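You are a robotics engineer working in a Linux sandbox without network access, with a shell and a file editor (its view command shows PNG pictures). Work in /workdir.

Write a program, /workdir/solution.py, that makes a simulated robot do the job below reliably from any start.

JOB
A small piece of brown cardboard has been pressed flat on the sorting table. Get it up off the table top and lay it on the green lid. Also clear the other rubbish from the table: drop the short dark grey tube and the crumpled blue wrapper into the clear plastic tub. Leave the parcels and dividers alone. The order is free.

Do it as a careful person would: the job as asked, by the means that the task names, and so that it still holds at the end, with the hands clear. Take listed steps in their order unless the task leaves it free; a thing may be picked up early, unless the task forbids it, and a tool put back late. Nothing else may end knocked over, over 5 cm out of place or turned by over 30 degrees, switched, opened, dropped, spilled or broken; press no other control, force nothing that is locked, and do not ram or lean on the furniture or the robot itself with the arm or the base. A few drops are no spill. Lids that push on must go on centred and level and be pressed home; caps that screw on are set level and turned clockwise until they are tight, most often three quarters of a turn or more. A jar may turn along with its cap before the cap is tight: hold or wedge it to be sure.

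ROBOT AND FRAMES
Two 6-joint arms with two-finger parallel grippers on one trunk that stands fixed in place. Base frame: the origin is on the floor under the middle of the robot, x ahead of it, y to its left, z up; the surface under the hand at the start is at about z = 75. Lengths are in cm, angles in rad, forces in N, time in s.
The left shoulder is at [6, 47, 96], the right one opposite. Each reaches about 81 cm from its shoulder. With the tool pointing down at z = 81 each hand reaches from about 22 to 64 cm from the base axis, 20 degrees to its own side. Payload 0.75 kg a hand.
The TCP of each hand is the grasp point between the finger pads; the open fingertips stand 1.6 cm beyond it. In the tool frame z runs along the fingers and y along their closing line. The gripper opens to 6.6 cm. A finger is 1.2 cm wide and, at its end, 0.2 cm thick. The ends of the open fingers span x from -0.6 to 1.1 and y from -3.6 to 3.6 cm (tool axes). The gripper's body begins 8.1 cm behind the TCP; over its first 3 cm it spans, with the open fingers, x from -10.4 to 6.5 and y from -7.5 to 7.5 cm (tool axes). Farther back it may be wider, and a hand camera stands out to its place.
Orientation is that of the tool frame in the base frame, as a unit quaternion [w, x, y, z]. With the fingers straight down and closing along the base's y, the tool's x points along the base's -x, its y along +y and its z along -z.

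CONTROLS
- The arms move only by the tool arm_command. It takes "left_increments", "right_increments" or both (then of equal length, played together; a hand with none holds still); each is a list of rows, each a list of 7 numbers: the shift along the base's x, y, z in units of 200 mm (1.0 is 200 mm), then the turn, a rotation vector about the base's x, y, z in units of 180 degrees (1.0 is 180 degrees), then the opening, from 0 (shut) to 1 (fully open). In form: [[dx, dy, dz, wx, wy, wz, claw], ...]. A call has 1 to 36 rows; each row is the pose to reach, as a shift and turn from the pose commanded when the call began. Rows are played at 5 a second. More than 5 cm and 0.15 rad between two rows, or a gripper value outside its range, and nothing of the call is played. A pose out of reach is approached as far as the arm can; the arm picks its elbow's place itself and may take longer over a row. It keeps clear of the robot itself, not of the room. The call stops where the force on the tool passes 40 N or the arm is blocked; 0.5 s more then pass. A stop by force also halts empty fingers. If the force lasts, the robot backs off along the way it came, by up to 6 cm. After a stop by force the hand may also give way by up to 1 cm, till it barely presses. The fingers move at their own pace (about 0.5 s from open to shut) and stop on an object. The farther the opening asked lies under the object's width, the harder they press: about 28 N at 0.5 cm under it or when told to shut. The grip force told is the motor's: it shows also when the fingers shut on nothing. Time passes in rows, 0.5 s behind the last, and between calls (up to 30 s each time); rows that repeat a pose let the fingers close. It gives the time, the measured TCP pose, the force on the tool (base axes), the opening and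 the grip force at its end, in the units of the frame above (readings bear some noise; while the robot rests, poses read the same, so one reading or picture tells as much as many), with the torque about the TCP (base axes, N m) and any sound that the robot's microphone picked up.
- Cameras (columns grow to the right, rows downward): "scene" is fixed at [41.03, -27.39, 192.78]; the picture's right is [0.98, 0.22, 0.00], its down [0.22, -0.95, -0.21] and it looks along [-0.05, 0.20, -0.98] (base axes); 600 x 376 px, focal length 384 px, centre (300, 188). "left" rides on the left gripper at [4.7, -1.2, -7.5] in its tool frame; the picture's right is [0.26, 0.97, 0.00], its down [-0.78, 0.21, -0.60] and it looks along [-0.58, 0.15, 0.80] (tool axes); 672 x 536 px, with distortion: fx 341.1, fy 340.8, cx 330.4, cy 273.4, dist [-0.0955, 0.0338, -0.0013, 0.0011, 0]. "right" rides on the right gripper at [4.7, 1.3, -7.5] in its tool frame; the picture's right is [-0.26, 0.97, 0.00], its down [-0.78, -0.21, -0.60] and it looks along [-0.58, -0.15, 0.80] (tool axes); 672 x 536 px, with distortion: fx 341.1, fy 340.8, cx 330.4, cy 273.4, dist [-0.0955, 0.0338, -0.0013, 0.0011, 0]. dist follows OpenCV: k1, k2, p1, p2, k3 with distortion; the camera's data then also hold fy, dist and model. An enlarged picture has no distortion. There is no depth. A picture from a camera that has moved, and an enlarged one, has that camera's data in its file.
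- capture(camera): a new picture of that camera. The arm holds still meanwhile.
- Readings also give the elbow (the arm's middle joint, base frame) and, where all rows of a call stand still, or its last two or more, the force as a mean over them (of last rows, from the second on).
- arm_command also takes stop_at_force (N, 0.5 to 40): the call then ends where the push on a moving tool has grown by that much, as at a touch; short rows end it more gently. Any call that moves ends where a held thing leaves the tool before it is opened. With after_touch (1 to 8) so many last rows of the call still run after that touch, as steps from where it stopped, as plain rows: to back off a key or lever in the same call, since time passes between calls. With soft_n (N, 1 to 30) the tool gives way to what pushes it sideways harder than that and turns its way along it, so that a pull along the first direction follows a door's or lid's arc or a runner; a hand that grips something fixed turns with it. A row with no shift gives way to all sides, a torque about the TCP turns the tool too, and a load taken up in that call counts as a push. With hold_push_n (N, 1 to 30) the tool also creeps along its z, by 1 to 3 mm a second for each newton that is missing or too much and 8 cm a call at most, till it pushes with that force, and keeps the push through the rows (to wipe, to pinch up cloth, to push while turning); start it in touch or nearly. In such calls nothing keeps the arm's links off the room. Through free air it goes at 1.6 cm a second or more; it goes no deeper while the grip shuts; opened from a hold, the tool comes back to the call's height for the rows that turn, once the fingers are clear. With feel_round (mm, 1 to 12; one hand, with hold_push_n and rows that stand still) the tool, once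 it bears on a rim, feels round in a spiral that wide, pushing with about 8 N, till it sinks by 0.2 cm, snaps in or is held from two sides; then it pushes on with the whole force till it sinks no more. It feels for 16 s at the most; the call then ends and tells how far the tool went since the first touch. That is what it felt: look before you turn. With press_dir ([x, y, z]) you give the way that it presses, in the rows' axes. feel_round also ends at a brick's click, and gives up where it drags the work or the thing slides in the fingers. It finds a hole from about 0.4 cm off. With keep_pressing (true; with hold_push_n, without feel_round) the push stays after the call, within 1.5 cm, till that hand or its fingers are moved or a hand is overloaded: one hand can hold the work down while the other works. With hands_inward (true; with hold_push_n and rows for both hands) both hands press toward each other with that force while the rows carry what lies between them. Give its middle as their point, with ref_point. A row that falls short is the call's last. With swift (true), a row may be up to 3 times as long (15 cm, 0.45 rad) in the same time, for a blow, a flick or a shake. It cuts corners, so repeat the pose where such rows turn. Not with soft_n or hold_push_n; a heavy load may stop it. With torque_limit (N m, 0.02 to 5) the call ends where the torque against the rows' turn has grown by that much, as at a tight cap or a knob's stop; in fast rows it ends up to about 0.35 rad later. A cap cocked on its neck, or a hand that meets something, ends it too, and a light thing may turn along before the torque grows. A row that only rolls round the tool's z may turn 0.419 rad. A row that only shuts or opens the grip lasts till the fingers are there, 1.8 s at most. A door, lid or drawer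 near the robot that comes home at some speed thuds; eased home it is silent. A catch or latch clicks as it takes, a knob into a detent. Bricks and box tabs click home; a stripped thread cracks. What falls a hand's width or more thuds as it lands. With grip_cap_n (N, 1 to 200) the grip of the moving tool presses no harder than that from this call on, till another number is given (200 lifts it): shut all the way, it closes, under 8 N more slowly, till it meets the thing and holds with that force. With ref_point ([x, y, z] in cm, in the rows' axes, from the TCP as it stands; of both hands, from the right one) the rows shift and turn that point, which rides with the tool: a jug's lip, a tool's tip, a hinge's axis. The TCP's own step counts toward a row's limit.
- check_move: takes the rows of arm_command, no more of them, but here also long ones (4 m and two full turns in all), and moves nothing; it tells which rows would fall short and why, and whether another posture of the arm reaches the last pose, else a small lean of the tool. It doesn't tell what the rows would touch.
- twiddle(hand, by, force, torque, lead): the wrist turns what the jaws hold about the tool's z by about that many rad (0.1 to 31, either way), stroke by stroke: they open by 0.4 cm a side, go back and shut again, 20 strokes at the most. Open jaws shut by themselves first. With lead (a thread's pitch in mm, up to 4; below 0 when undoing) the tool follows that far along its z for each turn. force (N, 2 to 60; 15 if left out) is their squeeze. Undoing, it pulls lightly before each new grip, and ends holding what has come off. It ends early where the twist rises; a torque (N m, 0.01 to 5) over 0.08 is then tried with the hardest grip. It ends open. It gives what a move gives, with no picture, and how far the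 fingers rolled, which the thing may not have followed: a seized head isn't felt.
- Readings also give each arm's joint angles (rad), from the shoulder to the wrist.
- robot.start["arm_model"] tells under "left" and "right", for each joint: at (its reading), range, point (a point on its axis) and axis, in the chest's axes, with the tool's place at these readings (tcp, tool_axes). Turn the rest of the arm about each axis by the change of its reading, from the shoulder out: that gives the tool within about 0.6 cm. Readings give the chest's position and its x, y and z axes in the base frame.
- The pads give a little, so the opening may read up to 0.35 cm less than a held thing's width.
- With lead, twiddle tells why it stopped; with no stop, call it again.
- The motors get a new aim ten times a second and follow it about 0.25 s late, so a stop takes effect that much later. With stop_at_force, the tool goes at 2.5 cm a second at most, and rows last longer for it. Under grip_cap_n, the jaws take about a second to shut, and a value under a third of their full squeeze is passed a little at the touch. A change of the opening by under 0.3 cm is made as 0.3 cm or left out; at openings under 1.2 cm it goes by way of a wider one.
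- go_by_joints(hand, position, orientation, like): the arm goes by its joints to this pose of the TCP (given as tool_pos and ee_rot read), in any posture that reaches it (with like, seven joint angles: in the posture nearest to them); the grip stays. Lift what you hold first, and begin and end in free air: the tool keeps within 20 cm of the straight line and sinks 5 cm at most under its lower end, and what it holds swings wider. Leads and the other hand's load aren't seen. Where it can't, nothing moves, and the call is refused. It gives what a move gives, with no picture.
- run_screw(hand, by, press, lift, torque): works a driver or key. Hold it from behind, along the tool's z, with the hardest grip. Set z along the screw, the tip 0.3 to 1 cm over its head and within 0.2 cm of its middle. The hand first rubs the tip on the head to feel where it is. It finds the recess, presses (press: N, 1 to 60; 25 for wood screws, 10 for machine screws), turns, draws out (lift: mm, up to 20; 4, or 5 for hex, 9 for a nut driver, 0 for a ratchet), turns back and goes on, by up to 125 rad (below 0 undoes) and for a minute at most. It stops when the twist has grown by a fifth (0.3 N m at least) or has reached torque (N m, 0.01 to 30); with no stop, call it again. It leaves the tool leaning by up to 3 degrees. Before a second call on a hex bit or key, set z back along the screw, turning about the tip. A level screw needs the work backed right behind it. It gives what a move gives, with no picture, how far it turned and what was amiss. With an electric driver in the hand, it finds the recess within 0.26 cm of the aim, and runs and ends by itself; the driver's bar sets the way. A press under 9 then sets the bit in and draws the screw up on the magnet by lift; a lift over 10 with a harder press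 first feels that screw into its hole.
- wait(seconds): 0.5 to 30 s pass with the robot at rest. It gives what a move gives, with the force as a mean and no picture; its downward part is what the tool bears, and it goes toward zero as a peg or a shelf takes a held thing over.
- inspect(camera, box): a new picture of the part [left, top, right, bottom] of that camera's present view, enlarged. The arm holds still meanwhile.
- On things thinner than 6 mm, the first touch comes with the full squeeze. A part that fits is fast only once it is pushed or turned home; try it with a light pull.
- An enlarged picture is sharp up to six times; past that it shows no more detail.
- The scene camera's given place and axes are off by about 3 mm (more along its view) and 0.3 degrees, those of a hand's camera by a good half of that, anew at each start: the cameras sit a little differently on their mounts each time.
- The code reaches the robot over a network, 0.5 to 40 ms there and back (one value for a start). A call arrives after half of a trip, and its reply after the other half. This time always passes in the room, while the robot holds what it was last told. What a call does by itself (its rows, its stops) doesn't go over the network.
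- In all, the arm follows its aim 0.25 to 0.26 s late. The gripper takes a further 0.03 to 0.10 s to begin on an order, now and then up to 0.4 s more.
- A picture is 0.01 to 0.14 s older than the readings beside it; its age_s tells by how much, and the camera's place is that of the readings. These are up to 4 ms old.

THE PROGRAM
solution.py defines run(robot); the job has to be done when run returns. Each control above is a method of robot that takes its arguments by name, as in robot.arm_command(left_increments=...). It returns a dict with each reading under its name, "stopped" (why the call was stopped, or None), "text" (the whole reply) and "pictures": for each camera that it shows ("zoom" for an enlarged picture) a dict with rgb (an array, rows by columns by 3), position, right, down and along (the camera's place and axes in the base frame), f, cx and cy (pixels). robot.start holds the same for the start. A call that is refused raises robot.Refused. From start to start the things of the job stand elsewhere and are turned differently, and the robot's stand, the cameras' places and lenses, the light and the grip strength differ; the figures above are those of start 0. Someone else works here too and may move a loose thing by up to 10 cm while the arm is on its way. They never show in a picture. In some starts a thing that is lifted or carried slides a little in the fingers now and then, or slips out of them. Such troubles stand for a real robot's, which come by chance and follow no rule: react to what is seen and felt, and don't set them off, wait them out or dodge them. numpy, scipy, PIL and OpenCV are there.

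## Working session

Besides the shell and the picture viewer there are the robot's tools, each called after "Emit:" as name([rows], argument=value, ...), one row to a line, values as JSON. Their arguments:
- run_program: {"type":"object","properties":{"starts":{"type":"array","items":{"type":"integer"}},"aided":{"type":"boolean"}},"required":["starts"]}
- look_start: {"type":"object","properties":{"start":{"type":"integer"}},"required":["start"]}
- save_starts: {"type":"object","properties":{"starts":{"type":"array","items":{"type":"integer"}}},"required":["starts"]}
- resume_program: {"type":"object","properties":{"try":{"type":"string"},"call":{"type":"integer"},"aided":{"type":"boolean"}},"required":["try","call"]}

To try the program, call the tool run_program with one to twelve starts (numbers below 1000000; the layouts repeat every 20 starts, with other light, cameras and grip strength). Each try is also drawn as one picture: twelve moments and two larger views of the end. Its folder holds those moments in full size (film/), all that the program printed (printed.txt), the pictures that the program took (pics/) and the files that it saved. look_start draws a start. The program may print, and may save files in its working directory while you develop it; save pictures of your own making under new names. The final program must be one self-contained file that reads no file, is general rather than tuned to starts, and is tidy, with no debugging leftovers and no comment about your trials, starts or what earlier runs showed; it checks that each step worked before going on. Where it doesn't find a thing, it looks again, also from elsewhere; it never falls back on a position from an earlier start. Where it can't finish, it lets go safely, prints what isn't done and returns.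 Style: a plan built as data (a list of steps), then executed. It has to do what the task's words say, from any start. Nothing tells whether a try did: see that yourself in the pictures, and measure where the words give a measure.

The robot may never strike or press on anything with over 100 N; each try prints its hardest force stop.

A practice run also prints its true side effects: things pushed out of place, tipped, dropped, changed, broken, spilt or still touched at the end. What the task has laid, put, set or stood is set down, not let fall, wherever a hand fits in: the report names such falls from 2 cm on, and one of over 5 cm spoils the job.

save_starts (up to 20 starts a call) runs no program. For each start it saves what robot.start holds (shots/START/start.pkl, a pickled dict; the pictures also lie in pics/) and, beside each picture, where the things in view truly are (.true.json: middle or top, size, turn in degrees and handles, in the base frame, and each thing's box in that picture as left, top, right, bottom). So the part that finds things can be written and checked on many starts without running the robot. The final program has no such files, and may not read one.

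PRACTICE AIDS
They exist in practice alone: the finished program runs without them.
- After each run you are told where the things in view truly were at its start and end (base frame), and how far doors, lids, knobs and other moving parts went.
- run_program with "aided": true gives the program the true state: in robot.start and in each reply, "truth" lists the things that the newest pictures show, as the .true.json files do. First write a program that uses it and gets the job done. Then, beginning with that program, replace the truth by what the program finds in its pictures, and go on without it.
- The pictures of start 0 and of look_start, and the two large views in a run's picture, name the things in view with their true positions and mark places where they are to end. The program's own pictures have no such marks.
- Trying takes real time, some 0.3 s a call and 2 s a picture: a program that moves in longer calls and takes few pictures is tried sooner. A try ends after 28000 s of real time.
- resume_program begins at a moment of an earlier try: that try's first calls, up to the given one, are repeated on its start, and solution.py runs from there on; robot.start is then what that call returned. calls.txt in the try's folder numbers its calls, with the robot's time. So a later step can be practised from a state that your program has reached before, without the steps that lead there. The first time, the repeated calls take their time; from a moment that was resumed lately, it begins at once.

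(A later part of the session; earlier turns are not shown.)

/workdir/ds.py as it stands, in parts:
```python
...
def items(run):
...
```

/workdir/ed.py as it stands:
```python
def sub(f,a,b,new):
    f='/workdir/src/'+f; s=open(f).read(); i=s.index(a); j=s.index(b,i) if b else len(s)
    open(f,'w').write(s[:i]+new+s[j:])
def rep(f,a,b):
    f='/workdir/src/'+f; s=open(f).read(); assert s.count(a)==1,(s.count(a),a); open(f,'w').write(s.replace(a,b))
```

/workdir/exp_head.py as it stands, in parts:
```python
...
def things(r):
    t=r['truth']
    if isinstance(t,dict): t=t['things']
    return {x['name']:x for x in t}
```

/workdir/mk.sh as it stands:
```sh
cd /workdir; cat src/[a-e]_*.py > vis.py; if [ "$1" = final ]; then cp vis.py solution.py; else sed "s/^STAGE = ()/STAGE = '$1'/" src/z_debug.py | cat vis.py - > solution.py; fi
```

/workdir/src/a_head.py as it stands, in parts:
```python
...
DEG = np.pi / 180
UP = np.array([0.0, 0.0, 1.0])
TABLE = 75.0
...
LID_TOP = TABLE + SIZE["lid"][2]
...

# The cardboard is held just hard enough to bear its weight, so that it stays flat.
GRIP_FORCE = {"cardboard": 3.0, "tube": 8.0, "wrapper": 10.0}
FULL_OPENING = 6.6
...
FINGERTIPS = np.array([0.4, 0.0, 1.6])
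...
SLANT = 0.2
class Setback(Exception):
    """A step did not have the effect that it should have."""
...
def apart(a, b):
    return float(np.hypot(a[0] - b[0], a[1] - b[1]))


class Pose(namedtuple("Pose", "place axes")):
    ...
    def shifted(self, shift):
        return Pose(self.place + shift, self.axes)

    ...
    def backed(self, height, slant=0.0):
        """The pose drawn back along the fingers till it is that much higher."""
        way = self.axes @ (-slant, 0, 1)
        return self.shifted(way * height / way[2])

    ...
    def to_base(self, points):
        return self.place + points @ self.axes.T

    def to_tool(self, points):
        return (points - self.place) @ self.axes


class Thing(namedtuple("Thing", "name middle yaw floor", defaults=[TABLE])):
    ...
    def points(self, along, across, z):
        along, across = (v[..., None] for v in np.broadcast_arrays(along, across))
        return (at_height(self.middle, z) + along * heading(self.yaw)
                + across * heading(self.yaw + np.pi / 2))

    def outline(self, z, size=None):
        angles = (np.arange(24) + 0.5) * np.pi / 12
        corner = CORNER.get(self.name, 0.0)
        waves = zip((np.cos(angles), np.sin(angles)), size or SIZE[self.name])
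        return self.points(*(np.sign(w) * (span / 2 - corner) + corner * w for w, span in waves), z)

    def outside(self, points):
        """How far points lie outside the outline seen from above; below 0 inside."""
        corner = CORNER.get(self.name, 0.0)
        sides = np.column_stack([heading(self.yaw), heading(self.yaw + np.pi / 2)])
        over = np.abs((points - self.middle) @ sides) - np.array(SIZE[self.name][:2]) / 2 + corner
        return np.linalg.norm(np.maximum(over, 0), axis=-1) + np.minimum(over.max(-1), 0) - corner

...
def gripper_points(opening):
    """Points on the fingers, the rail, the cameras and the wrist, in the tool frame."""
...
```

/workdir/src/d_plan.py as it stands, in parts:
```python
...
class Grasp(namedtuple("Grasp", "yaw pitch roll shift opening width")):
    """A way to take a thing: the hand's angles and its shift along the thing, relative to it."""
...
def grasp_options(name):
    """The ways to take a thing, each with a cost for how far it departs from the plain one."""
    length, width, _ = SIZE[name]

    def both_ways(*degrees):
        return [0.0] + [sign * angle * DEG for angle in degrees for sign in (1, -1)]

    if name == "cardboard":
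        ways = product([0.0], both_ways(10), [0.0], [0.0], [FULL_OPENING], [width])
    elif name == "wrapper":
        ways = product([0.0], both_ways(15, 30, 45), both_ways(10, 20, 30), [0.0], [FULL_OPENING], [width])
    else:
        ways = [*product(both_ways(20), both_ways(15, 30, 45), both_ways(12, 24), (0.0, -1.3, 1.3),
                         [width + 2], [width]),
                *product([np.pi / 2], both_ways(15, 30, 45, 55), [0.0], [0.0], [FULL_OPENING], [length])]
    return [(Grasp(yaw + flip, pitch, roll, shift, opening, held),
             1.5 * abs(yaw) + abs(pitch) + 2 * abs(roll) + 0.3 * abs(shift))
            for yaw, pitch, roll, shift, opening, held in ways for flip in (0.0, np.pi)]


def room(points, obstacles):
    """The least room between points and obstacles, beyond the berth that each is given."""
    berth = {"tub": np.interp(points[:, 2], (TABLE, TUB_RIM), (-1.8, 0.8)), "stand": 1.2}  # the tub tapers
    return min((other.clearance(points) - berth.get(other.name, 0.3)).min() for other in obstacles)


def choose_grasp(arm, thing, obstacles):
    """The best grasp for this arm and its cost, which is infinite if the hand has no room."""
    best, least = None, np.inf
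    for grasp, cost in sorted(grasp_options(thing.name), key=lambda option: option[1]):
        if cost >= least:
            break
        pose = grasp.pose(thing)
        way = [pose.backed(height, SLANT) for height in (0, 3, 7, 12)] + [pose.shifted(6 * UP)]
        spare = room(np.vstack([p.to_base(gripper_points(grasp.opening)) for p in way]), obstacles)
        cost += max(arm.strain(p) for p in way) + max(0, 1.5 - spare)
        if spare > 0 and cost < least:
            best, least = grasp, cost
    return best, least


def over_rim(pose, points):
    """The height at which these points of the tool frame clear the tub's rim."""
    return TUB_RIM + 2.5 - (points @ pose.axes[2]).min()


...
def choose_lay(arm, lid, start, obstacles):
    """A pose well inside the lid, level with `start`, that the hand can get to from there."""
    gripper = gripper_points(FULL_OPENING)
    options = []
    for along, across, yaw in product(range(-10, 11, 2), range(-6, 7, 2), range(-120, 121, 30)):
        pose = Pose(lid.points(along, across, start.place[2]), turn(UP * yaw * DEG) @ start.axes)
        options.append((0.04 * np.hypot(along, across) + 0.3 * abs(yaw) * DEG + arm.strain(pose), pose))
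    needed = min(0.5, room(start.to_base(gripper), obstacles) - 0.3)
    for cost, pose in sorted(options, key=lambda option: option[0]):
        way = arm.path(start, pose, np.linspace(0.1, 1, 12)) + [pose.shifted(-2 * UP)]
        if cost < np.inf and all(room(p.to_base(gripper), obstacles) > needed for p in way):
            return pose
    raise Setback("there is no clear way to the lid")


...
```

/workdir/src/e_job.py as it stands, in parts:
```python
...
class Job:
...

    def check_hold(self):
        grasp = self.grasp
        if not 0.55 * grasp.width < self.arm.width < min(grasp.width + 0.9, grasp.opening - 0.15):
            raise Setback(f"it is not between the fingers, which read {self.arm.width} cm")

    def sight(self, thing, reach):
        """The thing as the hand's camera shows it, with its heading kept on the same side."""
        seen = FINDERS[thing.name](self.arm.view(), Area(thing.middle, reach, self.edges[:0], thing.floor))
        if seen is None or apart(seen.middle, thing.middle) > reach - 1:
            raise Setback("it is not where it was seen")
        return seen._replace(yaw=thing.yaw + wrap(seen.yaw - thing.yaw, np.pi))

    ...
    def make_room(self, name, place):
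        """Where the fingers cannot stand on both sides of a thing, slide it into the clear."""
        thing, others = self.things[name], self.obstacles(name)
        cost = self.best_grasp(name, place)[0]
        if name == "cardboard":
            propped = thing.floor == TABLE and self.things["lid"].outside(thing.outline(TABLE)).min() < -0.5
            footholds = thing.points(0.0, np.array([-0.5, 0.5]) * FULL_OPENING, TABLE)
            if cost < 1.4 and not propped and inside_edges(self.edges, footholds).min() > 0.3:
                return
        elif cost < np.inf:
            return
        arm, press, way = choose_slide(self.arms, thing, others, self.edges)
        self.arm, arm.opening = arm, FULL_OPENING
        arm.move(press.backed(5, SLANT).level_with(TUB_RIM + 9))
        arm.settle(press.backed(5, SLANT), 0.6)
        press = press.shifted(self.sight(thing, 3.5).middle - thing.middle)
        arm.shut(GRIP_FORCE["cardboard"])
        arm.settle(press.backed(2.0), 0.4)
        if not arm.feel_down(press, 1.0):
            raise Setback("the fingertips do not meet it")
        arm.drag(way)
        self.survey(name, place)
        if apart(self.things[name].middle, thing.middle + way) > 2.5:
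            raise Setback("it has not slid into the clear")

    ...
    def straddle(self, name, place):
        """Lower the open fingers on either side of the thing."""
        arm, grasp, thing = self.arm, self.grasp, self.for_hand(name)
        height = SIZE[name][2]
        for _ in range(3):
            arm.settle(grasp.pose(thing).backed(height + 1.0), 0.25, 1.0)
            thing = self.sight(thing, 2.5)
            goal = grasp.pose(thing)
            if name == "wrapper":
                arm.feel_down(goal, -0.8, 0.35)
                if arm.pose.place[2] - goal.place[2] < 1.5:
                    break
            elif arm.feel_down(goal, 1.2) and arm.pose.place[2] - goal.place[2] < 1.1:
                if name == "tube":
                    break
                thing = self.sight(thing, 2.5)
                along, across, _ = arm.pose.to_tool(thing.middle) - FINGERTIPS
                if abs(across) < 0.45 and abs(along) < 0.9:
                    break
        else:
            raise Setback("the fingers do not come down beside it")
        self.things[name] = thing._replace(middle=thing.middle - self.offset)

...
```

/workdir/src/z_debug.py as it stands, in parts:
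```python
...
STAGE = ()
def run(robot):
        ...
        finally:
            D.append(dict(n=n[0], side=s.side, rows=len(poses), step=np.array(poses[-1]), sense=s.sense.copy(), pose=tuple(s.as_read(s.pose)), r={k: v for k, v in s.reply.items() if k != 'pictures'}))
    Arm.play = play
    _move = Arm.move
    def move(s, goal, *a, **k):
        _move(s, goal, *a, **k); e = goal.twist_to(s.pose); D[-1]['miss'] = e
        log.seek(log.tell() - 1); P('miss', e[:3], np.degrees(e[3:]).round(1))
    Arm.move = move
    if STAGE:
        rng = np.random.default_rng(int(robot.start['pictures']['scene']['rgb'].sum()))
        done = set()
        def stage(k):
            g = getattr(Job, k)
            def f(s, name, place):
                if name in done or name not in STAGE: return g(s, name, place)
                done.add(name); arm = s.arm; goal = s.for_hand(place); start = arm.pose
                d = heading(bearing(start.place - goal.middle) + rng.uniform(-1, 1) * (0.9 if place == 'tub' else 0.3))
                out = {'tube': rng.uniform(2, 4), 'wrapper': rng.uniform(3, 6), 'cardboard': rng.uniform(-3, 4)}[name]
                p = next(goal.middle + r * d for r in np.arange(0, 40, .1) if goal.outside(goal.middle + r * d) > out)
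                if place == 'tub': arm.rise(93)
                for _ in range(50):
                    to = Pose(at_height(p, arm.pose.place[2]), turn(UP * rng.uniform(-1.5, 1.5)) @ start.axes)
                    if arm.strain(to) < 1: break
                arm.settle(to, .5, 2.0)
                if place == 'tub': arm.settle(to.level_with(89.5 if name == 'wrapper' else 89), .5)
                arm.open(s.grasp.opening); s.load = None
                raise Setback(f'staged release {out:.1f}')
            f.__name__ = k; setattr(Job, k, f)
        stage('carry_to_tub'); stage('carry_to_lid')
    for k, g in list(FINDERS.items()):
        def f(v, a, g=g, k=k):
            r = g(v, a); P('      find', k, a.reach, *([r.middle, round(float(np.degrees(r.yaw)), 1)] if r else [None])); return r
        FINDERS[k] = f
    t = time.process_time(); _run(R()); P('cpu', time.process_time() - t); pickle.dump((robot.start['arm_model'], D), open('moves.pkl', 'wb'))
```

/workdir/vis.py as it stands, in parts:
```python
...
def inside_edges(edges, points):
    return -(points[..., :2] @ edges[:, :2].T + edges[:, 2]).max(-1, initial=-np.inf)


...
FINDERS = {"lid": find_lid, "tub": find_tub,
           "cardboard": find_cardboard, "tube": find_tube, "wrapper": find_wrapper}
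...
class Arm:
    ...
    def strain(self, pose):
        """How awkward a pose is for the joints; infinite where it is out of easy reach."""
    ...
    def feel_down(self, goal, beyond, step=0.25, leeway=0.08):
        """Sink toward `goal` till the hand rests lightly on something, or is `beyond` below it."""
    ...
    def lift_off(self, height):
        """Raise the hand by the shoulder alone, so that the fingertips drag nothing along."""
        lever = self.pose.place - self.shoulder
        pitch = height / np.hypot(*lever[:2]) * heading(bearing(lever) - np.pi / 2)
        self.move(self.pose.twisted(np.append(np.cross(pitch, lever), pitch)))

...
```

```bash
cd /workdir && for r in 101 102 105 104 100; do echo == $r; awk '/^carry_to_lid|staged/{p=1} /^take cardboard/{p=1} p' runs/014_start$r/trace.txt | awk '/capture scene/{print} /^make_room|SETBACK|^line_up/{print} /feel_down -> True/{d=1; s=""; next} d&&/^[a-zA-Z]/{print "   drag", s; d=0} d&&/ F /{gsub(/[\[\],]/," "); s=s" "$7"/"$11}' | sed 's/  */ /g; s/ sp\[.*//; s/miss.*//' | cut -c1-330 | grep -v "^make_room" | uniq -f 2; done; sed -n 40,135p runs/014_start100/trace.txt | grep -v "find [a-z]* 49.0" | sed 's/  */ /g; s/ ca\[[^ ]*//; s/ st\[[^ ]*//; s/ cr\[.*//; s/miss.*//' | cut -c1-140 | tail -60
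```

```text
== 101
 204 capture scene ca[40.9,-27.3,76.2]-27/12 st[56.4,-29.0,75.8]-10/0
 drag 78.02/10.2 77.97/-2.1 77.82/-4.7 77.62/-1.1 77.43/-0.8 77.31/0.4 77.09/-0.9 76.67/9.9 76.7/0.8 76.66/17.0 76.7/-3.1 76.67/10.5
 236 capture scene ca[41.1,-27.0,76.1]-24/12 st[56.7,-28.9,75.8]-11/0
SETBACK it has not slid into the clear
 240 capture scene ca[41.1,-27.0,76.1]-24/12 st[56.7,-28.9,75.8]-11/0
 drag 78.0/9.2 77.98/-3.3 77.79/4.1 77.66/5.1 77.52/6.7 77.44/-3.2 77.26/7.3 77.18/5.4 77.02/4.6 76.78/6.4 76.77/6.2 76.68/7.4
 271 capture scene ca[40.8,-26.8,76.1]-21/12 st[56.7,-28.9,75.8]-11/0
SETBACK it has not slid into the clear
 275 capture scene ca[40.8,-26.8,76.1]-21/12 st[56.7,-28.9,75.8]-11/0
 drag 77.95/8.9 77.9/-1.1 77.72/-1.2 77.56/9.9 77.46/-1.8 77.34/-0.8 77.2/9.6 76.97/-2.0 76.68/11.1 76.71/-0.7
 305 capture scene ca[40.6,-26.6,76.1]-18/12 st[56.7,-28.9,75.8]-11/0
SETBACK it has not slid into the clear
 309 capture scene ca[40.6,-26.6,76.1]-18/12 st[56.7,-28.9,75.8]-11/0
 drag 77.88/10.3 77.93/-2.6 77.73/-3.2 77.57/11.0 77.42/-2.7 77.31/10.9 77.24/-1.7 77.13/11.1 76.99/-3.6 76.67/13.7
 340 capture scene ca[40.4,-26.1,76.0]-14/11 st[56.8,-28.9,75.8]-11/0
SETBACK it has not slid into the clear
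 344 capture scene ca[40.4,-26.1,76.0]-14/11 st[56.8,-28.9,75.8]-11/0
 drag 77.85/9.6 77.9/-4.3 77.72/10.8 77.67/-4.9 77.44/9.6 77.41/9.4 77.32/-3.0 77.14/9.3 76.94/4.7 76.84/3.9
 375 capture scene ca[39.8,-26.1,75.2]-20/0 st[56.9,-28.8,75.8]-11/0
SETBACK it has not slid into the clear
 379 capture scene ca[39.8,-26.1,75.2]-20/0 st[56.9,-28.8,75.8]-11/0
line_up cardboard lid
 drag 
 418 capture scene ca[56.1,-28.9,76.9]-20/0 st[56.9,-28.9,75.8]-11/0
== 102
 216 capture scene ca[44.2,-18.7,76.6]68/0 st[62.1,-28.5,75.8]-153/0
 drag 78.18/7.2 78.08/5.9 77.87/4.8 77.74/5.9 77.6/3.8 77.47/4.4 77.31/3.4 77.19/3.9 77.1/4.5 76.9/2.9 76.81/3.1 76.61/3.6 76.62/4.2 76.62/8.3 76.63/8.5 76.62/7.0
 258 capture scene ca[43.3,-17.6,76.4]59/17 st[62.1,-28.5,75.8]-153/0
SETBACK it has not slid into the clear
 262 capture scene ca[43.3,-17.6,76.4]59/17 st[62.1,-28.5,75.8]-153/0
 drag 78.1/7.6 78.07/8.6 77.9/7.6 77.82/5.9 77.7/6.2 77.6/7.3 77.49/5.5 77.39/5.9 77.29/5.1 77.14/6.0 76.77/4.0 76.72/4.1 76.61/5.2 76.62/7.7
 296 capture scene ca[43.2,-16.7,76.2]60/14 st[62.1,-28.5,75.8]-153/0
SETBACK it has not slid into the clear
 300 capture scene ca[43.2,-16.7,76.2]60/14 st[62.1,-28.5,75.8]-153/0
 drag 77.9/7.6 77.9/4.5 77.77/6.4 77.65/5.0 77.54/6.7 77.45/5.1 77.36/4.9 77.23/6.2 77.16/4.4 77.06/4.6 76.8/3.5 76.64/4.0
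 331 capture scene ca[42.0,-16.1,75.9]41/17 st[62.2,-28.5,75.8]-153/0
SETBACK it has not slid into the clear
 335 capture scene ca[42.0,-16.1,75.9]41/17 st[62.2,-28.5,75.8]-153/0
 drag 77.6/7.9 77.54/7.3 77.44/5.8 77.27/4.0 77.19/5.3 77.1/5.5 76.77/5.7 76.66/3.8 76.62/5.7 76.63/7.3
 366 capture scene ca[42.1,-15.9,75.9]38/16 st[62.2,-28.5,75.8]-153/0
SETBACK it has not slid into the clear
 370 capture scene ca[42.1,-15.9,75.9]38/16 st[62.2,-28.5,75.8]-153/0
 drag 77.0/12.1 76.99/12.3 77.0/10.6 77.01/10.8 77.02/9.6 77.02/9.7 77.03/10.9 77.01/10.2 77.01/9.5 77.0/10.6
 405 capture scene ca[42.2,-11.7,75.2]36/0 st[62.2,-28.5,75.8]-153/0
line_up cardboard lid
 drag 
 452 capture scene ca[57.6,-31.6,76.9]35/0 st[63.1,-28.9,75.8]-152/0
== 105
 200 capture scene ca[41.7,-21.1,76.0]75/19 st[56.6,-24.5,75.8]167/0
 drag 77.74/9.5 77.72/-4.5 77.59/6.7 77.38/-5.8 77.22/7.2 77.18/-1.9 76.98/-3.1 76.69/11.7 76.72/-2.6 76.72/12.6 76.69/-4.9 76.72/15.1
 233 capture scene ca[41.6,-20.8,76.0]74/18 st[56.7,-24.5,75.8]167/0
SETBACK it has not slid into the clear
 237 capture scene ca[41.6,-20.8,76.0]74/18 st[56.7,-24.5,75.8]167/0
 drag 77.65/9.1 77.63/-4.3 77.43/-3.6 77.31/9.7 77.16/-5.7 77.03/-1.6 76.73/-2.8 76.73/-2.0 76.73/-0.2 76.7/12.2
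 268 capture scene ca[41.4,-20.6,75.9]73/17 st[56.7,-24.5,75.8]167/0
SETBACK it has not slid into the clear
 272 capture scene ca[41.4,-20.6,75.9]73/17 st[56.7,-24.5,75.8]167/0
 drag 77.6/8.9 77.63/-4.0 77.4/-3.4 77.06/12.4 77.11/-3.8 77.08/12.2 77.11/-3.8 77.09/12.0 77.1/-2.3 77.1/12.2
 304 capture scene ca[39.1,-18.9,75.2]74/0 st[56.9,-24.4,75.8]167/0
line_up cardboard lid
 drag 
 346 capture scene ca[54.5,-23.9,76.9]74/0 st[56.6,-24.3,75.8]167/0
== 104
 209 capture scene ca[40.9,-31.2,75.9]-42/17 st[60.6,-22.7,75.8]-69/0 pl[53.6,16.0,81.2]144/0 cr[53.2,13.6,78.3]-107/35
 drag 76.9/7.4 76.92/-0.3 76.92/2.1 76.9/3.4 76.9/5.3 76.89/4.5 76.92/6.5 76.88/7.4
 240 capture scene ca[37.7,-30.5,75.2]-45/0 st[60.6,-22.7,75.8]-69/0 pl[53.6,16.0,81.2]144/0 cr[53.2,13.6,78.3]-107/35
line_up cardboard lid
 drag 
 280 capture scene ca[55.1,-24.0,76.9]-44/0 st[61.2,-22.2,75.8]-69/0
== 100
 270 capture scene ca[37.2,-15.4,75.2]-72/0 st[55.2,-20.3,75.8]-170/0
 drag 77.0/11.4 77.05/-4.3 77.07/-0.9 77.05/2.2 77.04/1.9 77.04/3.4 77.02/5.6 77.03/6.2
 301 capture scene ca[34.3,-15.4,75.2]-72/0 st[55.3,-20.3,75.8]-170/0
line_up cardboard lid
 drag 
 345 capture scene ca[52.9,-20.9,76.9]-72/0 st[54.9,-20.4,75.8]-170/0
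 44 inspect scene sp[49.7,14.9,75.8]-133/90 pl[61.0,18.4,81.2]109/0
 find tube 4.0 [49.42 14.67 75.85] 136.8
make_room tube tub
line_up tube tub
 45 70.7 l 17 [35.4, 19.02, 96.26] F [-6.0, 11.3, -3.3] g 6.59 0.1 
 46 72.0 l 4 [35.67, 18.77, 90.58] F [2.4, -3.6, 5.7] g 6.59 0.1 
 47 capture left sp[49.7,14.9,75.8]-133/90 pl[61.0,18.4,81.2]109/0
 find tube 6.5 [51.09 15.97 75.85] 137.6
 48 75.5 l 3 [35.52, 18.74, 90.26] F [-0.7, -1.9, 3.2] g 3.63 0.1 
 49 76.2 l 1 [35.51, 18.75, 90.24] F [-0.3, -1.6, 3.9] g 3.63 0.1 
 50 77.8 l 5 [41.99, 18.48, 85.54] F [-8.6, 8.5, 4.6] g 3.63 0.0 
 51 capture left sp[49.7,14.9,75.8]-133/90 pl[61.0,18.4,81.2]109/0
 find tube 3.5 [50.82 15.88 75.85] 137.4
 52 79.3 l 4 [46.48, 16.84, 80.59] F [-9.1, 7.5, 6.1] g 3.63 0.1 
 53 capture left sp[49.7,14.9,75.8]-133/90 pl[61.0,18.4,81.2]109/0
 find tube 3.5 [50.41 15.98 75.85] 137.3
 grasp left [ 3.14 -0.52 0.42 0. 3.7 1.7 ] skew [ 0.27 -0.44 -0.64] offset [0.7 1.29 0. ]
straddle tube tub
 54 80.7 l 3 [47.23, 16.23, 80.23] F [-8.0, 8.2, 5.1] g 3.63 0.0 
 55 capture left sp[49.7,14.9,75.8]-133/90 pl[61.0,18.4,81.2]109/0
 find tube 2.5 [50.18 15.89 75.85] 135.2
feel_down
 56 81.8 l 2 [47.37, 15.9, 80.1] F [2.5, -4.8, 5.2] g 3.63 0.1 
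 57 82.7 l 2 [47.5, 16.08, 79.86] F [-5.3, 3.3, 6.8] g 3.63 0.1 
 58 83.7 l 2 [47.4, 16.13, 79.5] F [-10.2, 9.0, 5.3] g 3.63 0.0 
 59 84.6 l 2 [47.75, 16.04, 79.27] F [-8.1, 8.1, 5.3] g 3.63 0.1 
 60 85.6 l 2 [47.98, 16.09, 78.92] F [-9.4, 8.7, 5.5] g 3.63 0.0 
 61 86.5 l 2 [48.3, 15.99, 78.68] F [-8.3, 6.7, 7.2] g 3.63 0.0 
 62 87.5 l 2 [48.5, 15.81, 78.56] F [-10.1, 10.7, 5.0] g 3.63 0.1 
 63 88.4 l 2 [48.59, 15.85, 78.27] F [-8.7, 8.5, 5.8] g 3.63 0.0 
 64 89.3 l 2 [48.68, 15.82, 77.94] F [-9.3, 8.8, 6.6] g 3.63 0.0 
 65 90.3 l 2 [48.93, 15.87, 77.77] F [-12.1, 7.9, 6.4] g 3.63 0.0 
 66 91.2 l 2 [49.16, 15.81, 77.49] F [-9.8, 8.7, 8.9] g 3.63 0.1 
 67 92.2 l 2 [49.46, 15.62, 77.49] F [-15.6, 8.4, 14.1] g 3.63 0.0 
 68 93.1 l 2 [49.59, 15.55, 77.56] F [-2.3, 2.4, 1.2] g 3.63 0.1 
 feel_down -> True
take tube tub
 69 94.1 l 2 [49.57, 15.53, 77.67] F [-0.9, 1.9, -9.1] g 3.63 0.0 
 70 97.8 l 3 [49.82, 15.3, 78.41] F [2.2, -0.6, -0.2] g 0.0 0.0 stopped in row 3 (left hand): the held thing left the tool; the commanded po
SETBACK stopped in row 3 (left hand): the held thing left the tool; the commanded pose is now the measured one
recover
 71 98.5 l 1 [49.82, 15.3, 78.41] F [2.2, -1.2, 1.3] g 0.0 0.0 
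 72 99.5 l 2 [49.97, 15.2, 78.84] F [6.0, -4.9, -7.1] g 0.0 0.2 
 73 102.2 l 11 [50.14, 15.05, 97.35] F [-0.6, 1.9, -10.1] g 0.0 0.1 
 74 107.2 l 22 [29.08, 49.07, 106.4] F [9.0, 0.1, 2.4] g 0.0 0.0 
survey tube tub
 75 capture scene sp[50.0,15.0,75.8]-132/90 pl[61.0,18.4,81.2]109/0
 76 inspect scene sp[50.0,15.0,75.8]-132/90 pl[61.0,18.4,81.2]109/0
 find tub 4.0 [60.75 18.24 87.5 ] 19.8
 77 inspect scene sp[50.0,15.0,75.8]-132/90 pl[61.0,18.4,81.2]109/0
 find tube 4.0 [49.71 14.83 75.85] 137.8
make_room tube tub
line_up tube tub
 78 115.5 l 17 [35.66, 19.05, 96.34] F [-6.3, 10.3, -2.0] g 6.59 0.1 
 79 116.8 l 4 [35.83, 18.7, 90.51] F [0.5, -3.0, 6.3] g 6.59 0.1 
 80 capture left sp[50.0,15.0,75.8]-132/90 pl[61.0,18.4,81.2]109/0
 find tube 6.5 [50.49 16.31 75.85] 137.4
 81 120.0 l 3 [35.73, 18.77, 90.23] F [-0.9, 0.1, 4.0] g 3.67 0.1 
 82 120.7 l 1 [35.75, 18.78, 90.24] F [-1.2, -1.6, 5.4] g 3.67 0.0 
 83 122.3 l 5 [41.35, 18.9, 85.52] F [-9.2, 8.6, 3.5] g 3.67 0.1 
```

```bash
cd /workdir && sed -n '/ 204 capture/,/ 236 capture/p' runs/014_start101/trace.txt | grep -v "find [a-z]* 49.0" | sed 's/  */ /g; s/ sp\[.*//; s/miss.*//' | cut -c1-120 | sed -n '1p;19,40p'; cat > solution.py <<'E'
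import numpy as np
def run(robot):
    def show(r): print(r['clock'], r['right_tool_pos'], r['right_contact_force'], r['stopped'], r['text'].split('\n')[-2:])
    def truth():
        r = robot.capture(camera='scene'); print([(t['name'][:4], t['centre'], t['yaw'], t['tilt']) for t in r.get('truth') or [] if t['name'][:2] in ('ca', 'st')])
    way = np.array([-4.3, 2.5, 0])
    s = np.clip(np.linspace(-0.3, 1, 36), 0, 1)
    show(robot.arm_command(right_increments=[[*(k * way / 20), 0, 0, 0, 0] for k in s], hold_push_n=3, press_dir=[0, 0, -1]))
    show(robot.arm_command(right_increments=[[0, 0, 0, 0, 0, 0, 0]]))
    show(robot.arm_command(right_increments=[[0, 0, k / 20, 0, 0, 0, 0] for k in (1, 2, 4, 6)]))
    robot.capture(camera='right'); truth()
E
```

```text
 204 capture scene ca[40.9,-27.3,76.2]-27/12 st[56.4,-29.0,75.8]-10/0
 217 284.6 r 2 [40.7, -25.81, 78.01] F [2.3, 1.8, 9.6] g 0.0 10.5 
 218 285.5 r 2 [40.8, -25.8, 77.97] F [-1.3, 0.4, 10.9] g 0.0 10.6 
 219 286.4 r 2 [40.92, -25.73, 77.96] F [-11.4, -6.3, 14.2] g 0.0 11.5 
 220 287.4 r 2 [40.95, -25.71, 77.99] F [-1.6, -0.5, 3.6] g 0.0 10.9 
 feel_down -> True
 221 288.3 r 2 [40.97, -25.63, 78.02] F [-0.1, 1.7, 10.2] g 0.0 11.6 
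 222 289.2 r 2 [40.69, -25.47, 77.97] F [12.7, 6.1, -2.1] g 0.0 11.4 
 223 290.1 r 2 [40.21, -25.36, 77.82] F [9.6, 5.2, -4.7] g 0.0 11.2 
 224 291.1 r 2 [39.83, -25.02, 77.62] F [10.5, 5.3, -1.1] g 0.0 11.4 
 225 292.0 r 2 [39.39, -24.76, 77.43] F [10.8, 6.9, -0.8] g 0.0 11.0 
 226 292.9 r 2 [39.09, -24.59, 77.31] F [12.3, 6.5, 0.4] g 0.0 11.2 
 227 293.9 r 2 [38.43, -24.31, 77.09] F [7.6, 4.4, -0.9] g 0.0 10.8 
 228 294.8 r 2 [38.05, -24.25, 76.67] F [1.2, -0.6, 9.9] g 0.0 10.9 
 229 295.7 r 2 [38.03, -24.23, 76.7] F [12.1, 1.6, 0.8] g 0.0 10.7 
 230 296.6 r 2 [38.0, -24.2, 76.66] F [13.0, -6.3, 17.0] g 0.0 11.4 
 231 297.6 r 2 [36.71, -22.81, 76.7] F [12.8, 3.3, -3.1] g 0.0 10.8 
 232 298.5 r 2 [36.62, -22.78, 76.67] F [10.1, 6.7, 10.5] g 0.0 11.0 
survey cardboard lid
 233 299.4 r 2 [36.37, -22.91, 76.7] F [10.5, 8.0, -8.5] g 0.0 11.2 
 234 302.4 r 12 [37.02, -22.38, 97.33] F [1.5, 0.6, -8.6] g 0.0 11.7 
 235 307.7 r 24 [23.72, -61.83, 106.35] F [10.3, -6.6, 3.5] g 0.0 10.6 
 236 capture scene ca[41.1,-27.0,76.1]-24/12 st[56.7,-28.9,75.8]-11/0
```

Emit:
resume_program(try="014_start101", call=220, aided=true)

```text
start 101: the program ran to its end; ended at 297 s after 5 calls; force stops 0; side effects: none; picture: runs/018_start101/film.png
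truly, at the start (base frame, cm): cardboard scrap middle [26.2, -29.9, 75.2], turned -108.0 degrees; storage bin lid middle [56.4, -29.0, 75.8], turned -10.0 degrees; spent roll core middle [33.0, 17.0, 75.8], turned -60.0 degrees; plastic tub middle [53.1, 12.1, 81.2], turned -112.0 degrees; crumpled wrapper middle [24.1, -6.5, 77.2], turned 149.0 degrees
truly, at the end (base frame, cm): cardboard scrap middle [41.4, -27.0, 76.2], turned -26.0 degrees; storage bin lid middle [56.9, -28.9, 75.8], turned -11.0 degrees; spent roll core middle [57.1, 13.7, 76.2], turned -59.0 degrees; plastic tub middle [53.1, 12.1, 81.2], turned -112.0 degrees; crumpled wrapper middle [49.9, 12.1, 78.6], turned 30.0 degrees; parcel middle [55.4, 69.6, 96.5], turned -96.0 degrees; parcel middle [54.9, 71.3, 88.1], turned -85.0 degrees; parcel middle [53.2, 70.4, 79.5], turned -92.0 degrees
295.1 [38.17, -23.64, 76.75] [19.6, 0.7, 9.5] None ['chest position: [0.0, -0.02, 96.01]', 'chest axes: [[1.0, 0.0, 0.0], [0.0, 1.0, 0.0], [0.0, 0.0, 1.0]]']
295.8 [38.17, -23.63, 76.75] [18.2, -0.3, 9.1] None ['chest position: [0.0, -0.02, 96.01]', 'chest axes: [[1.0, 0.0, 0.0], [0.0, 1.0, 0.0], [0.0, 0.0, 1.0]]']
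297.1 [36.41, -23.62, 80.84] [0.0, -0.5, -10.5] None ['chest position: [0.0, -0.02, 96.01]', 'chest axes: [[1.0, 0.0, 0.0], [0.0, 1.0, 0.0], [0.0, 0.0, 1.0]]']
[('card', [41.4, -27.0, 76.2], -26.0, 12), ('stor', [56.9, -28.9, 75.8], -11.0, 0)]
```

```bash
cd /workdir && cp -r src src_v3 && python3 - <<'E'
from ed import *
rep('a_head.py','''# The cardboard is held just hard enough to bear its weight, so that it stays flat.
GRIP_FORCE = {"cardboard": 3.0, "tube": 8.0, "wrapper": 10.0}''','''# Gentle grips keep the cardboard flat and store little spring in the wrapper.
GRIP_FORCE = {"cardboard": 3.0, "tube": 8.0, "wrapper": 4.0}''')
sub('d_plan.py','''    if name == "cardboard":
        ways''','''    return [(Grasp(''','''    if name == "cardboard":
        shifts = np.linspace(-2, 2, 5)
        ways = [*product([0.0], both_ways(10), [0.0], shifts, [FULL_OPENING], [width]),
                *product([0.0], [0.0], (-18 * DEG, 18 * DEG), shifts, [width + 1.2], [width])]
    elif name == "wrapper":
        ways = product([0.0], both_ways(15, 30, 45), both_ways(10, 20), [0.0], [FULL_OPENING], [width])
    else:
        ways = [*product(both_ways(20), both_ways(15, 30, 45), both_ways(12), (0.0, -1.3, 1.3),
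                         [width + 2], [width]),
                *product([np.pi / 2], both_ways(15, 30, 45, 55), [0.0], [0.0], [FULL_OPENING], [length])]
''')
rep('d_plan.py','berth.get(other.name, 0.3)','berth.get(other.name, 0.2)')
sub('d_plan.py','def choose_grasp','def over_rim','''def meets_edges(grasp, card, lid):
    """A rolled hand meets both edges of the cardboard only if one of them is propped up on the lid."""
    tips = grasp.pose(card).to_base(FINGERTIPS + np.outer((-0.5, 0.5), (0, grasp.width, 0)))
    return grasp.roll == 0 or (card.floor == TABLE and lid.outside(tips[tips[:, 2].argmax()]) < 0)


def choose_grasp(arm, thing, options, obstacles):
    """The best grasp for this arm and its cost, which is infinite if the hand has no room."""
    best, least = None, np.inf
    for grasp, cost in sorted(options, key=lambda option: option[1]):
        if cost >= least:
            break
        pose = grasp.pose(thing)
        way = [pose.backed(height, SLANT) for height in (0, 3, 7, 12)] + [pose.shifted(6 * UP)]
        spare = room(np.vstack([p.to_base(gripper_points(grasp.opening)) for p in way]), obstacles)
        cost += max(arm.strain(p) for p in way) + max(0, 1.5 - spare)
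        if spare > 0 and cost < least:
            best, least = grasp, cost
    return best, least


''')
sub('e_job.py','''        options = []
        for arm in self.arms:
            stretch''','    def check_hold','''        thing, goal, options = self.things[name], self.things[place], grasp_options(name)
        obstacles = self.obstacles(name, "lid") if thing.floor == LID_TOP else self.obstacles(name)
        if name == "cardboard":
            options = [option for option in options if meets_edges(option[0], thing, goal)]
        choices = []
        for arm in self.arms:
            stretch = apart(arm.shoulder, goal.middle)
            grasp, cost = choose_grasp(arm, thing, options, obstacles)
            if grasp and stretch < (70 if place == "lid" else 78):
                choices.append((cost + 0.1 * max(0, stretch - 62), arm, grasp))
        return min(choices, key=lambda choice: choice[0], default=(np.inf, None, None))

''')
sub('e_job.py','''        if name == "cardboard":
            propped''','''        arm, press, way = choose_slide''','''        if name == "cardboard" and self.things[place].outside(thing.outline(TABLE)).min() > -0.3:
            footholds = thing.points(0.0, np.array([-0.5, 0.5]) * FULL_OPENING, TABLE)
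            if cost < 1.4 and inside_edges(self.edges, footholds).min() > 0.3:
                return
        elif cost < np.inf:
            return
''')
sub('e_job.py','''            if name == "wrapper":
                arm.feel_down''','''        else:
            raise Setback("the fingers do not come''','''            met = arm.feel_down(goal, 1.2) or thing.floor == LID_TOP
            if not met or arm.pose.place[2] - goal.place[2] > 1.1:
                continue
            if name != "cardboard":
                break
            thing = self.sight(thing, 2.5)
            along, across, _ = arm.pose.to_tool(grasp.pose(thing).place)
            if abs(across) < 0.45 and abs(along) < 0.9:
                break
''')
rep('e_job.py','''        if name == "tube":
            arm.lift_off(0.3)''','''        if name != "cardboard":
            arm.lift_off(0.3)''')
rep('z_debug.py','''    for k, g in list(FINDERS.items()):''','''    if 'only' in STAGE:
        global build_plan
        _bp = build_plan
        build_plan = lambda: [s for s in _bp() if s.thing in STAGE]
    for k, g in list(FINDERS.items()):''')
rep('z_debug.py',"    if STAGE:\n","    if STAGE and 'plain' not in STAGE:\n")
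rep('z_debug.py',"rng.uniform(-3, 4)","rng.uniform(-1.5, 3)")
E
sh mk.sh "only cardboard"; python3 -c "import solution"
```

```text
(no output)
```

Emit:
run_program(starts=[106,107,108,109,110,111,112,113,114,115,116,117], aided=true)

```text
start 106: the program ran to its end; ended at 119 s after 84 calls; force stops 0; side effects: none; picture: runs/019_start106/film.png
truly, at the start (base frame, cm): cardboard scrap middle [30.5, -9.1, 75.2], turned 54.0 degrees; storage bin lid middle [58.5, -23.7, 75.8], turned -61.0 degrees; spent roll core middle [38.0, 17.0, 75.8], turned -60.0 degrees; plastic tub middle [63.9, 8.2, 81.2], turned 76.0 degrees; crumpled wrapper middle [27.2, 5.7, 77.2], turned -53.0 degrees
truly, at the end (base frame, cm): cardboard scrap middle [58.2, -27.5, 76.9], turned 115.0 degrees; storage bin lid middle [59.6, -23.1, 75.8], turned -61.0 degrees; spent roll core middle [38.0, 17.0, 75.8], turned -60.0 degrees; plastic tub middle [63.9, 8.2, 81.2], turned 76.0 degrees; crumpled wrapper middle [27.2, 5.7, 77.2], turned -53.0 degrees; parcel middle [60.4, 69.5, 96.5], turned -96.0 degrees; parcel middle [59.9, 71.3, 88.1], turned -85.0 degrees; parcel middle [58.2, 70.4, 79.5], turned -92.0 degrees
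cardboard, carry_to_lid: staged release -0.0
Done: the tube and the wrapper are in the tub, and the cardboard lies on the lid.

start 107: the program ran to its end; ended at 152 s after 100 calls; force stops 0; side effects: none; picture: runs/019_start107/film.png
truly, at the start (base frame, cm): cardboard scrap middle [27.5, -10.6, 75.2], turned 140.0 degrees; storage bin lid middle [61.3, -23.4, 75.8], turned -11.0 degrees; spent roll core middle [38.0, 12.0, 75.8], turned -60.0 degrees; plastic tub middle [60.0, 10.4, 81.2], turned 136.0 degrees; crumpled wrapper middle [27.8, 1.9, 77.2], turned -127.0 degrees
truly, at the end (base frame, cm): cardboard scrap middle [54.5, -24.4, 76.9], turned 165.0 degrees; storage bin lid middle [61.3, -24.0, 75.8], turned -11.0 degrees; spent roll core middle [38.0, 12.0, 75.8], turned -60.0 degrees; plastic tub middle [60.0, 10.4, 81.2], turned 136.0 degrees; crumpled wrapper middle [27.8, 1.9, 77.2], turned -127.0 degrees; parcel middle [60.1, 62.2, 114.4], turned -97.0 degrees; parcel middle [60.9, 63.9, 105.4], turned -86.0 degrees; parcel middle [60.4, 64.5, 96.5], turned -96.0 degrees; parcel middle [59.9, 66.3, 88.1], turned -85.0 degrees; parcel middle [58.2, 65.4, 79.5], turned -92.0 degrees
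cardboard, carry_to_lid: staged release 0.1
cardboard, line_up: it is not where it was seen
Done: the tube and the wrapper are in the tub, and the cardboard lies on the lid.

start 108: the program ran to its end; ended at 141 s after 95 calls; force stops 0; side effects: none; picture: runs/019_start108/film.png
truly, at the start (base frame, cm): cardboard scrap middle [26.4, -6.2, 75.2], turned 81.0 degrees; storage bin lid middle [58.2, -23.9, 75.8], turned 130.0 degrees; spent roll core middle [33.0, 22.0, 75.8], turned -60.0 degrees; plastic tub middle [54.2, 19.2, 81.2], turned 105.0 degrees; crumpled wrapper middle [36.7, 11.4, 77.2], turned -86.0 degrees
truly, at the end (base frame, cm): cardboard scrap middle [57.3, -28.4, 76.9], turned 109.0 degrees; storage bin lid middle [58.4, -23.9, 75.8], turned 130.0 degrees; spent roll core middle [33.0, 22.0, 75.8], turned -60.0 degrees; plastic tub middle [54.2, 19.2, 81.2], turned 105.0 degrees; crumpled wrapper middle [36.7, 11.4, 77.2], turned -86.0 degrees; parcel middle [55.4, 74.5, 96.5], turned -96.0 degrees; parcel middle [54.9, 76.3, 88.1], turned -85.0 degrees; parcel middle [53.2, 75.4, 79.5], turned -92.0 degrees
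cardboard, line_up: it is not where it was seen
cardboard, carry_to_lid: staged release 2.1
Done: the tube and the wrapper are in the tub, and the cardboard lies on the lid.

start 109: the program ran to its end; ended at 163 s after 110 calls; force stops 0; side effects: none; picture: runs/019_start109/film.png
truly, at the start (base frame, cm): cardboard scrap middle [26.6, -29.3, 75.2], turned -123.0 degrees; storage bin lid middle [52.0, -34.7, 75.8], turned -17.0 degrees; spent roll core middle [38.0, 12.0, 75.8], turned -60.0 degrees; plastic tub middle [60.9, -0.6, 81.2], turned -13.0 degrees; crumpled wrapper middle [29.2, 1.1, 77.2], turned -71.0 degrees
truly, at the end (base frame, cm): cardboard scrap middle [53.5, -36.0, 76.9], turned -106.0 degrees; storage bin lid middle [53.6, -35.7, 75.8], turned -15.0 degrees; spent roll core middle [38.0, 12.0, 75.8], turned -60.0 degrees; plastic tub middle [60.9, -0.6, 81.2], turned -13.0 degrees; crumpled wrapper middle [29.2, 1.1, 77.2], turned -71.0 degrees; parcel middle [59.9, 66.3, 88.1], turned -85.0 degrees; parcel middle [58.2, 65.4, 79.5], turned -92.0 degrees
cardboard, carry_to_lid: staged release 1.6
cardboard, straddle: it is not where it was seen
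Done: the tube and the wrapper are in the tub, and the cardboard lies on the lid.

start 110: the program ran to its end; ended at 186 s after 137 calls; force stops 0; side effects: none; picture: runs/019_start110/film.png
truly, at the start (base frame, cm): cardboard scrap middle [30.7, -19.2, 75.2], turned 130.0 degrees; storage bin lid middle [62.1, -15.2, 75.8], turned -18.0 degrees; spent roll core middle [43.0, 27.0, 75.8], turned -60.0 degrees; plastic tub middle [62.2, 14.5, 81.2], turned 88.0 degrees; crumpled wrapper middle [32.9, 8.0, 77.2], turned 113.0 degrees
truly, at the end (base frame, cm): cardboard scrap middle [60.2, -19.7, 76.9], turned -177.0 degrees; storage bin lid middle [62.6, -16.0, 75.8], turned -17.0 degrees; spent roll core middle [43.0, 27.0, 75.8], turned -60.0 degrees; plastic tub middle [62.2, 14.5, 81.2], turned 88.0 degrees; crumpled wrapper middle [32.9, 8.0, 77.2], turned 113.0 degrees
cardboard, carry_to_lid: staged release 1.0
cardboard, straddle: the fingers do not come down beside it
Done: the tube and the wrapper are in the tub, and the cardboard lies on the lid.

start 111: the program ran to its end; ended at 116 s after 85 calls; force stops 0; side effects: none; picture: runs/019_start111/film.png
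truly, at the start (base frame, cm): cardboard scrap middle [26.0, -26.8, 75.2], turned -90.0 degrees; storage bin lid middle [62.8, -29.2, 75.8], turned 116.0 degrees; spent roll core middle [38.0, 22.0, 75.8], turned -60.0 degrees; plastic tub middle [56.8, 17.5, 81.2], turned 12.0 degrees; crumpled wrapper middle [38.7, 13.4, 77.2], turned 165.0 degrees
truly, at the end (base frame, cm): cardboard scrap middle [56.9, -32.0, 76.9], turned -124.0 degrees; storage bin lid middle [62.5, -28.9, 75.8], turned 116.0 degrees; spent roll core middle [38.0, 22.0, 75.8], turned -60.0 degrees; plastic tub middle [56.8, 17.5, 81.2], turned 12.0 degrees; crumpled wrapper middle [38.7, 13.4, 77.2], turned 165.0 degrees; parcel middle [60.9, 73.9, 105.4], turned -86.0 degrees; parcel middle [60.4, 74.6, 96.5], turned -96.0 degrees; parcel middle [59.9, 76.3, 88.1], turned -85.0 degrees
cardboard, carry_to_lid: staged release -1.2
Done: the tube and the wrapper are in the tub, and the cardboard lies on the lid.

start 112: the program ran to its end; ended at 282 s after 212 calls; force stops 0; side effects: none; picture: runs/019_start112/film.png
truly, at the start (base frame, cm): cardboard scrap middle [24.0, -14.1, 75.2], turned -90.0 degrees; storage bin lid middle [58.8, -28.9, 75.8], turned -29.0 degrees; spent roll core middle [38.0, 22.0, 75.8], turned -60.0 degrees; plastic tub middle [64.3, 13.4, 81.2], turned 160.0 degrees; crumpled wrapper middle [36.3, 6.7, 77.2], turned -85.0 degrees
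truly, at the end (base frame, cm): cardboard scrap middle [57.2, -30.0, 76.9], turned -97.0 degrees; storage bin lid middle [59.4, -28.6, 75.8], turned -30.0 degrees; spent roll core middle [38.0, 22.0, 75.8], turned -60.0 degrees; plastic tub middle [64.3, 13.4, 81.2], turned 160.0 degrees; crumpled wrapper middle [36.3, 6.7, 77.2], turned -85.0 degrees; parcel middle [60.1, 72.2, 114.4], turned -97.0 degrees; parcel middle [60.9, 73.9, 105.4], turned -86.0 degrees; parcel middle [60.4, 74.5, 96.5], turned -96.0 degrees; parcel middle [59.9, 76.3, 88.1], turned -85.0 degrees
cardboard, make_room: it has not slid into the clear
cardboard, carry_to_lid: staged release 0.7
cardboard, take: it is not between the fingers, which read 0.0 cm
cardboard, straddle: the fingers do not come down beside it
Done: the tube and the wrapper are in the tub, and the cardboard lies on the lid.

start 113: the program ran to its end; ended at 267 s after 186 calls; force stops 0; side effects: none; picture: runs/019_start113/film.png
truly, at the start (base frame, cm): cardboard scrap middle [24.0, -3.4, 75.2], turned -87.0 degrees; storage bin lid middle [49.3, -23.1, 75.8], turned -102.0 degrees; spent roll core middle [33.0, 22.0, 75.8], turned -60.0 degrees; plastic tub middle [54.7, 13.0, 81.2], turned 1.0 degrees; crumpled wrapper middle [40.9, 2.7, 77.2], turned -5.0 degrees
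truly, at the end (base frame, cm): cardboard scrap middle [51.7, -26.3, 76.9], turned -87.0 degrees; storage bin lid middle [49.6, -22.8, 75.8], turned -103.0 degrees; spent roll core middle [33.0, 22.0, 75.8], turned -60.0 degrees; plastic tub middle [54.7, 13.0, 81.2], turned 1.0 degrees; crumpled wrapper middle [40.9, 2.7, 77.2], turned -5.0 degrees; parcel middle [55.9, 73.9, 105.4], turned -86.0 degrees; parcel middle [55.4, 74.5, 96.5], turned -96.0 degrees; parcel middle [54.9, 76.3, 88.1], turned -85.0 degrees; parcel middle [53.2, 75.4, 79.5], turned -92.0 degrees
cardboard, carry_to_lid: staged release 2.8
cardboard, make_room: it has not slid into the clear
Done: the tube and the wrapper are in the tub, and the cardboard lies on the lid.

start 114: the program ran to its end; ended at 318 s after 249 calls; force stops 0; side effects: none; picture: runs/019_start114/film.png
truly, at the start (base frame, cm): cardboard scrap middle [27.7, -22.2, 75.2], turned 0.0 degrees; storage bin lid middle [55.1, -19.4, 75.8], turned -20.0 degrees; spent roll core middle [38.0, 22.0, 75.8], turned -60.0 degrees; plastic tub middle [65.0, 13.8, 81.2], turned -124.0 degrees; crumpled wrapper middle [29.2, 0.6, 77.2], turned 53.0 degrees
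truly, at the end (base frame, cm): cardboard scrap middle [36.7, -16.1, 75.2], turned -112.0 degrees; storage bin lid middle [55.1, -19.4, 75.8], turned -20.0 degrees; spent roll core middle [38.0, 22.0, 75.8], turned -60.0 degrees; plastic tub middle [65.0, 13.8, 81.2], turned -124.0 degrees; crumpled wrapper middle [29.2, 0.6, 77.2], turned 53.0 degrees; parcel middle [60.9, 73.9, 105.4], turned -86.0 degrees; parcel middle [60.4, 74.6, 96.5], turned -96.0 degrees; parcel middle [59.9, 76.3, 88.1], turned -85.0 degrees
cardboard, carry_to_lid: staged release 0.7
cardboard, line_up: it shifted while the hand came down
cardboard, line_up: it shifted while the hand came down
cardboard, straddle: it is not where it was seen
cardboard, straddle: the fingers do not come down beside it
cardboard, straddle: the fingers do not come down beside it
cardboard, straddle: it is not where it was seen
Not done: the cardboard could not be brought to the lid.

start 115: the program ran to its end; ended at 130 s after 95 calls; force stops 0; side effects: none; picture: runs/019_start115/film.png
truly, at the start (base frame, cm): cardboard scrap middle [27.1, -19.0, 75.2], turned 58.0 degrees; storage bin lid middle [55.4, -41.7, 75.8], turned -108.0 degrees; spent roll core middle [38.0, 12.0, 75.8], turned -60.0 degrees; plastic tub middle [52.4, 11.5, 81.2], turned -125.0 degrees; crumpled wrapper middle [26.9, -1.5, 77.2], turned -75.0 degrees
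truly, at the end (base frame, cm): cardboard scrap middle [54.7, -41.6, 76.9], turned 157.0 degrees; storage bin lid middle [55.3, -42.3, 75.8], turned -108.0 degrees; spent roll core middle [38.0, 12.0, 75.8], turned -60.0 degrees; plastic tub middle [52.4, 11.5, 81.2], turned -125.0 degrees; crumpled wrapper middle [26.9, -1.5, 77.2], turned -75.0 degrees; parcel middle [60.4, 64.5, 96.5], turned -96.0 degrees; parcel middle [59.9, 66.3, 88.1], turned -85.0 degrees; parcel middle [58.2, 65.4, 79.5], turned -92.0 degrees
cardboard, carry_to_lid: staged release 0.9
cardboard, line_up: it is not where it was seen
Done: the tube and the wrapper are in the tub, and the cardboard lies on the lid.

start 116: the program ran to its end; ended at 107 s after 76 calls; force stops 0; side effects: none; picture: runs/019_start116/film.png
truly, at the start (base frame, cm): cardboard scrap middle [28.9, -16.2, 75.2], turned 146.0 degrees; storage bin lid middle [61.0, -22.2, 75.8], turned 92.0 degrees; spent roll core middle [38.0, 17.0, 75.8], turned -60.0 degrees; plastic tub middle [52.2, 7.1, 81.2], turned 152.0 degrees; crumpled wrapper middle [32.4, -2.8, 77.2], turned -115.0 degrees
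truly, at the end (base frame, cm): cardboard scrap middle [55.2, -23.7, 76.9], turned 125.0 degrees; storage bin lid middle [61.2, -22.1, 75.8], turned 92.0 degrees; spent roll core middle [38.0, 17.0, 75.8], turned -60.0 degrees; plastic tub middle [52.2, 7.1, 81.2], turned 152.0 degrees; crumpled wrapper middle [32.4, -2.8, 77.2], turned -115.0 degrees; parcel middle [60.4, 69.5, 96.5], turned -96.0 degrees; parcel middle [59.9, 71.3, 88.1], turned -85.0 degrees; parcel middle [58.2, 70.4, 79.5], turned -92.0 degrees
cardboard, carry_to_lid: staged release -0.9
Done: the tube and the wrapper are in the tub, and the cardboard lies on the lid.

start 117: the program ran to its end; ended at 136 s after 93 calls; force stops 0; side effects: none; picture: runs/019_start117/film.png
truly, at the start (base frame, cm): cardboard scrap middle [30.7, -27.2, 75.2], turned 110.0 degrees; storage bin lid middle [63.6, -26.8, 75.8], turned -56.0 degrees; spent roll core middle [38.0, 17.0, 75.8], turned -60.0 degrees; plastic tub middle [56.5, 8.4, 81.2], turned -98.0 degrees; crumpled wrapper middle [29.0, 7.0, 77.2], turned 124.0 degrees
truly, at the end (base frame, cm): cardboard scrap middle [57.6, -27.1, 76.9], turned 108.0 degrees; storage bin lid middle [64.4, -26.5, 75.8], turned -56.0 degrees; spent roll core middle [38.0, 17.0, 75.8], turned -60.0 degrees; plastic tub middle [56.5, 8.4, 81.2], turned -98.0 degrees; crumpled wrapper middle [29.0, 7.0, 77.2], turned 124.0 degrees; parcel middle [60.1, 67.2, 114.4], turned -97.0 degrees; parcel middle [60.9, 68.9, 105.4], turned -86.0 degrees; parcel middle [60.4, 69.5, 96.5], turned -96.0 degrees; parcel middle [59.9, 71.3, 88.1], turned -85.0 degrees
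cardboard, carry_to_lid: staged release 1.3
cardboard, line_up: it is not where it was seen
Done: the tube and the wrapper are in the tub, and the cardboard lies on the lid.
```

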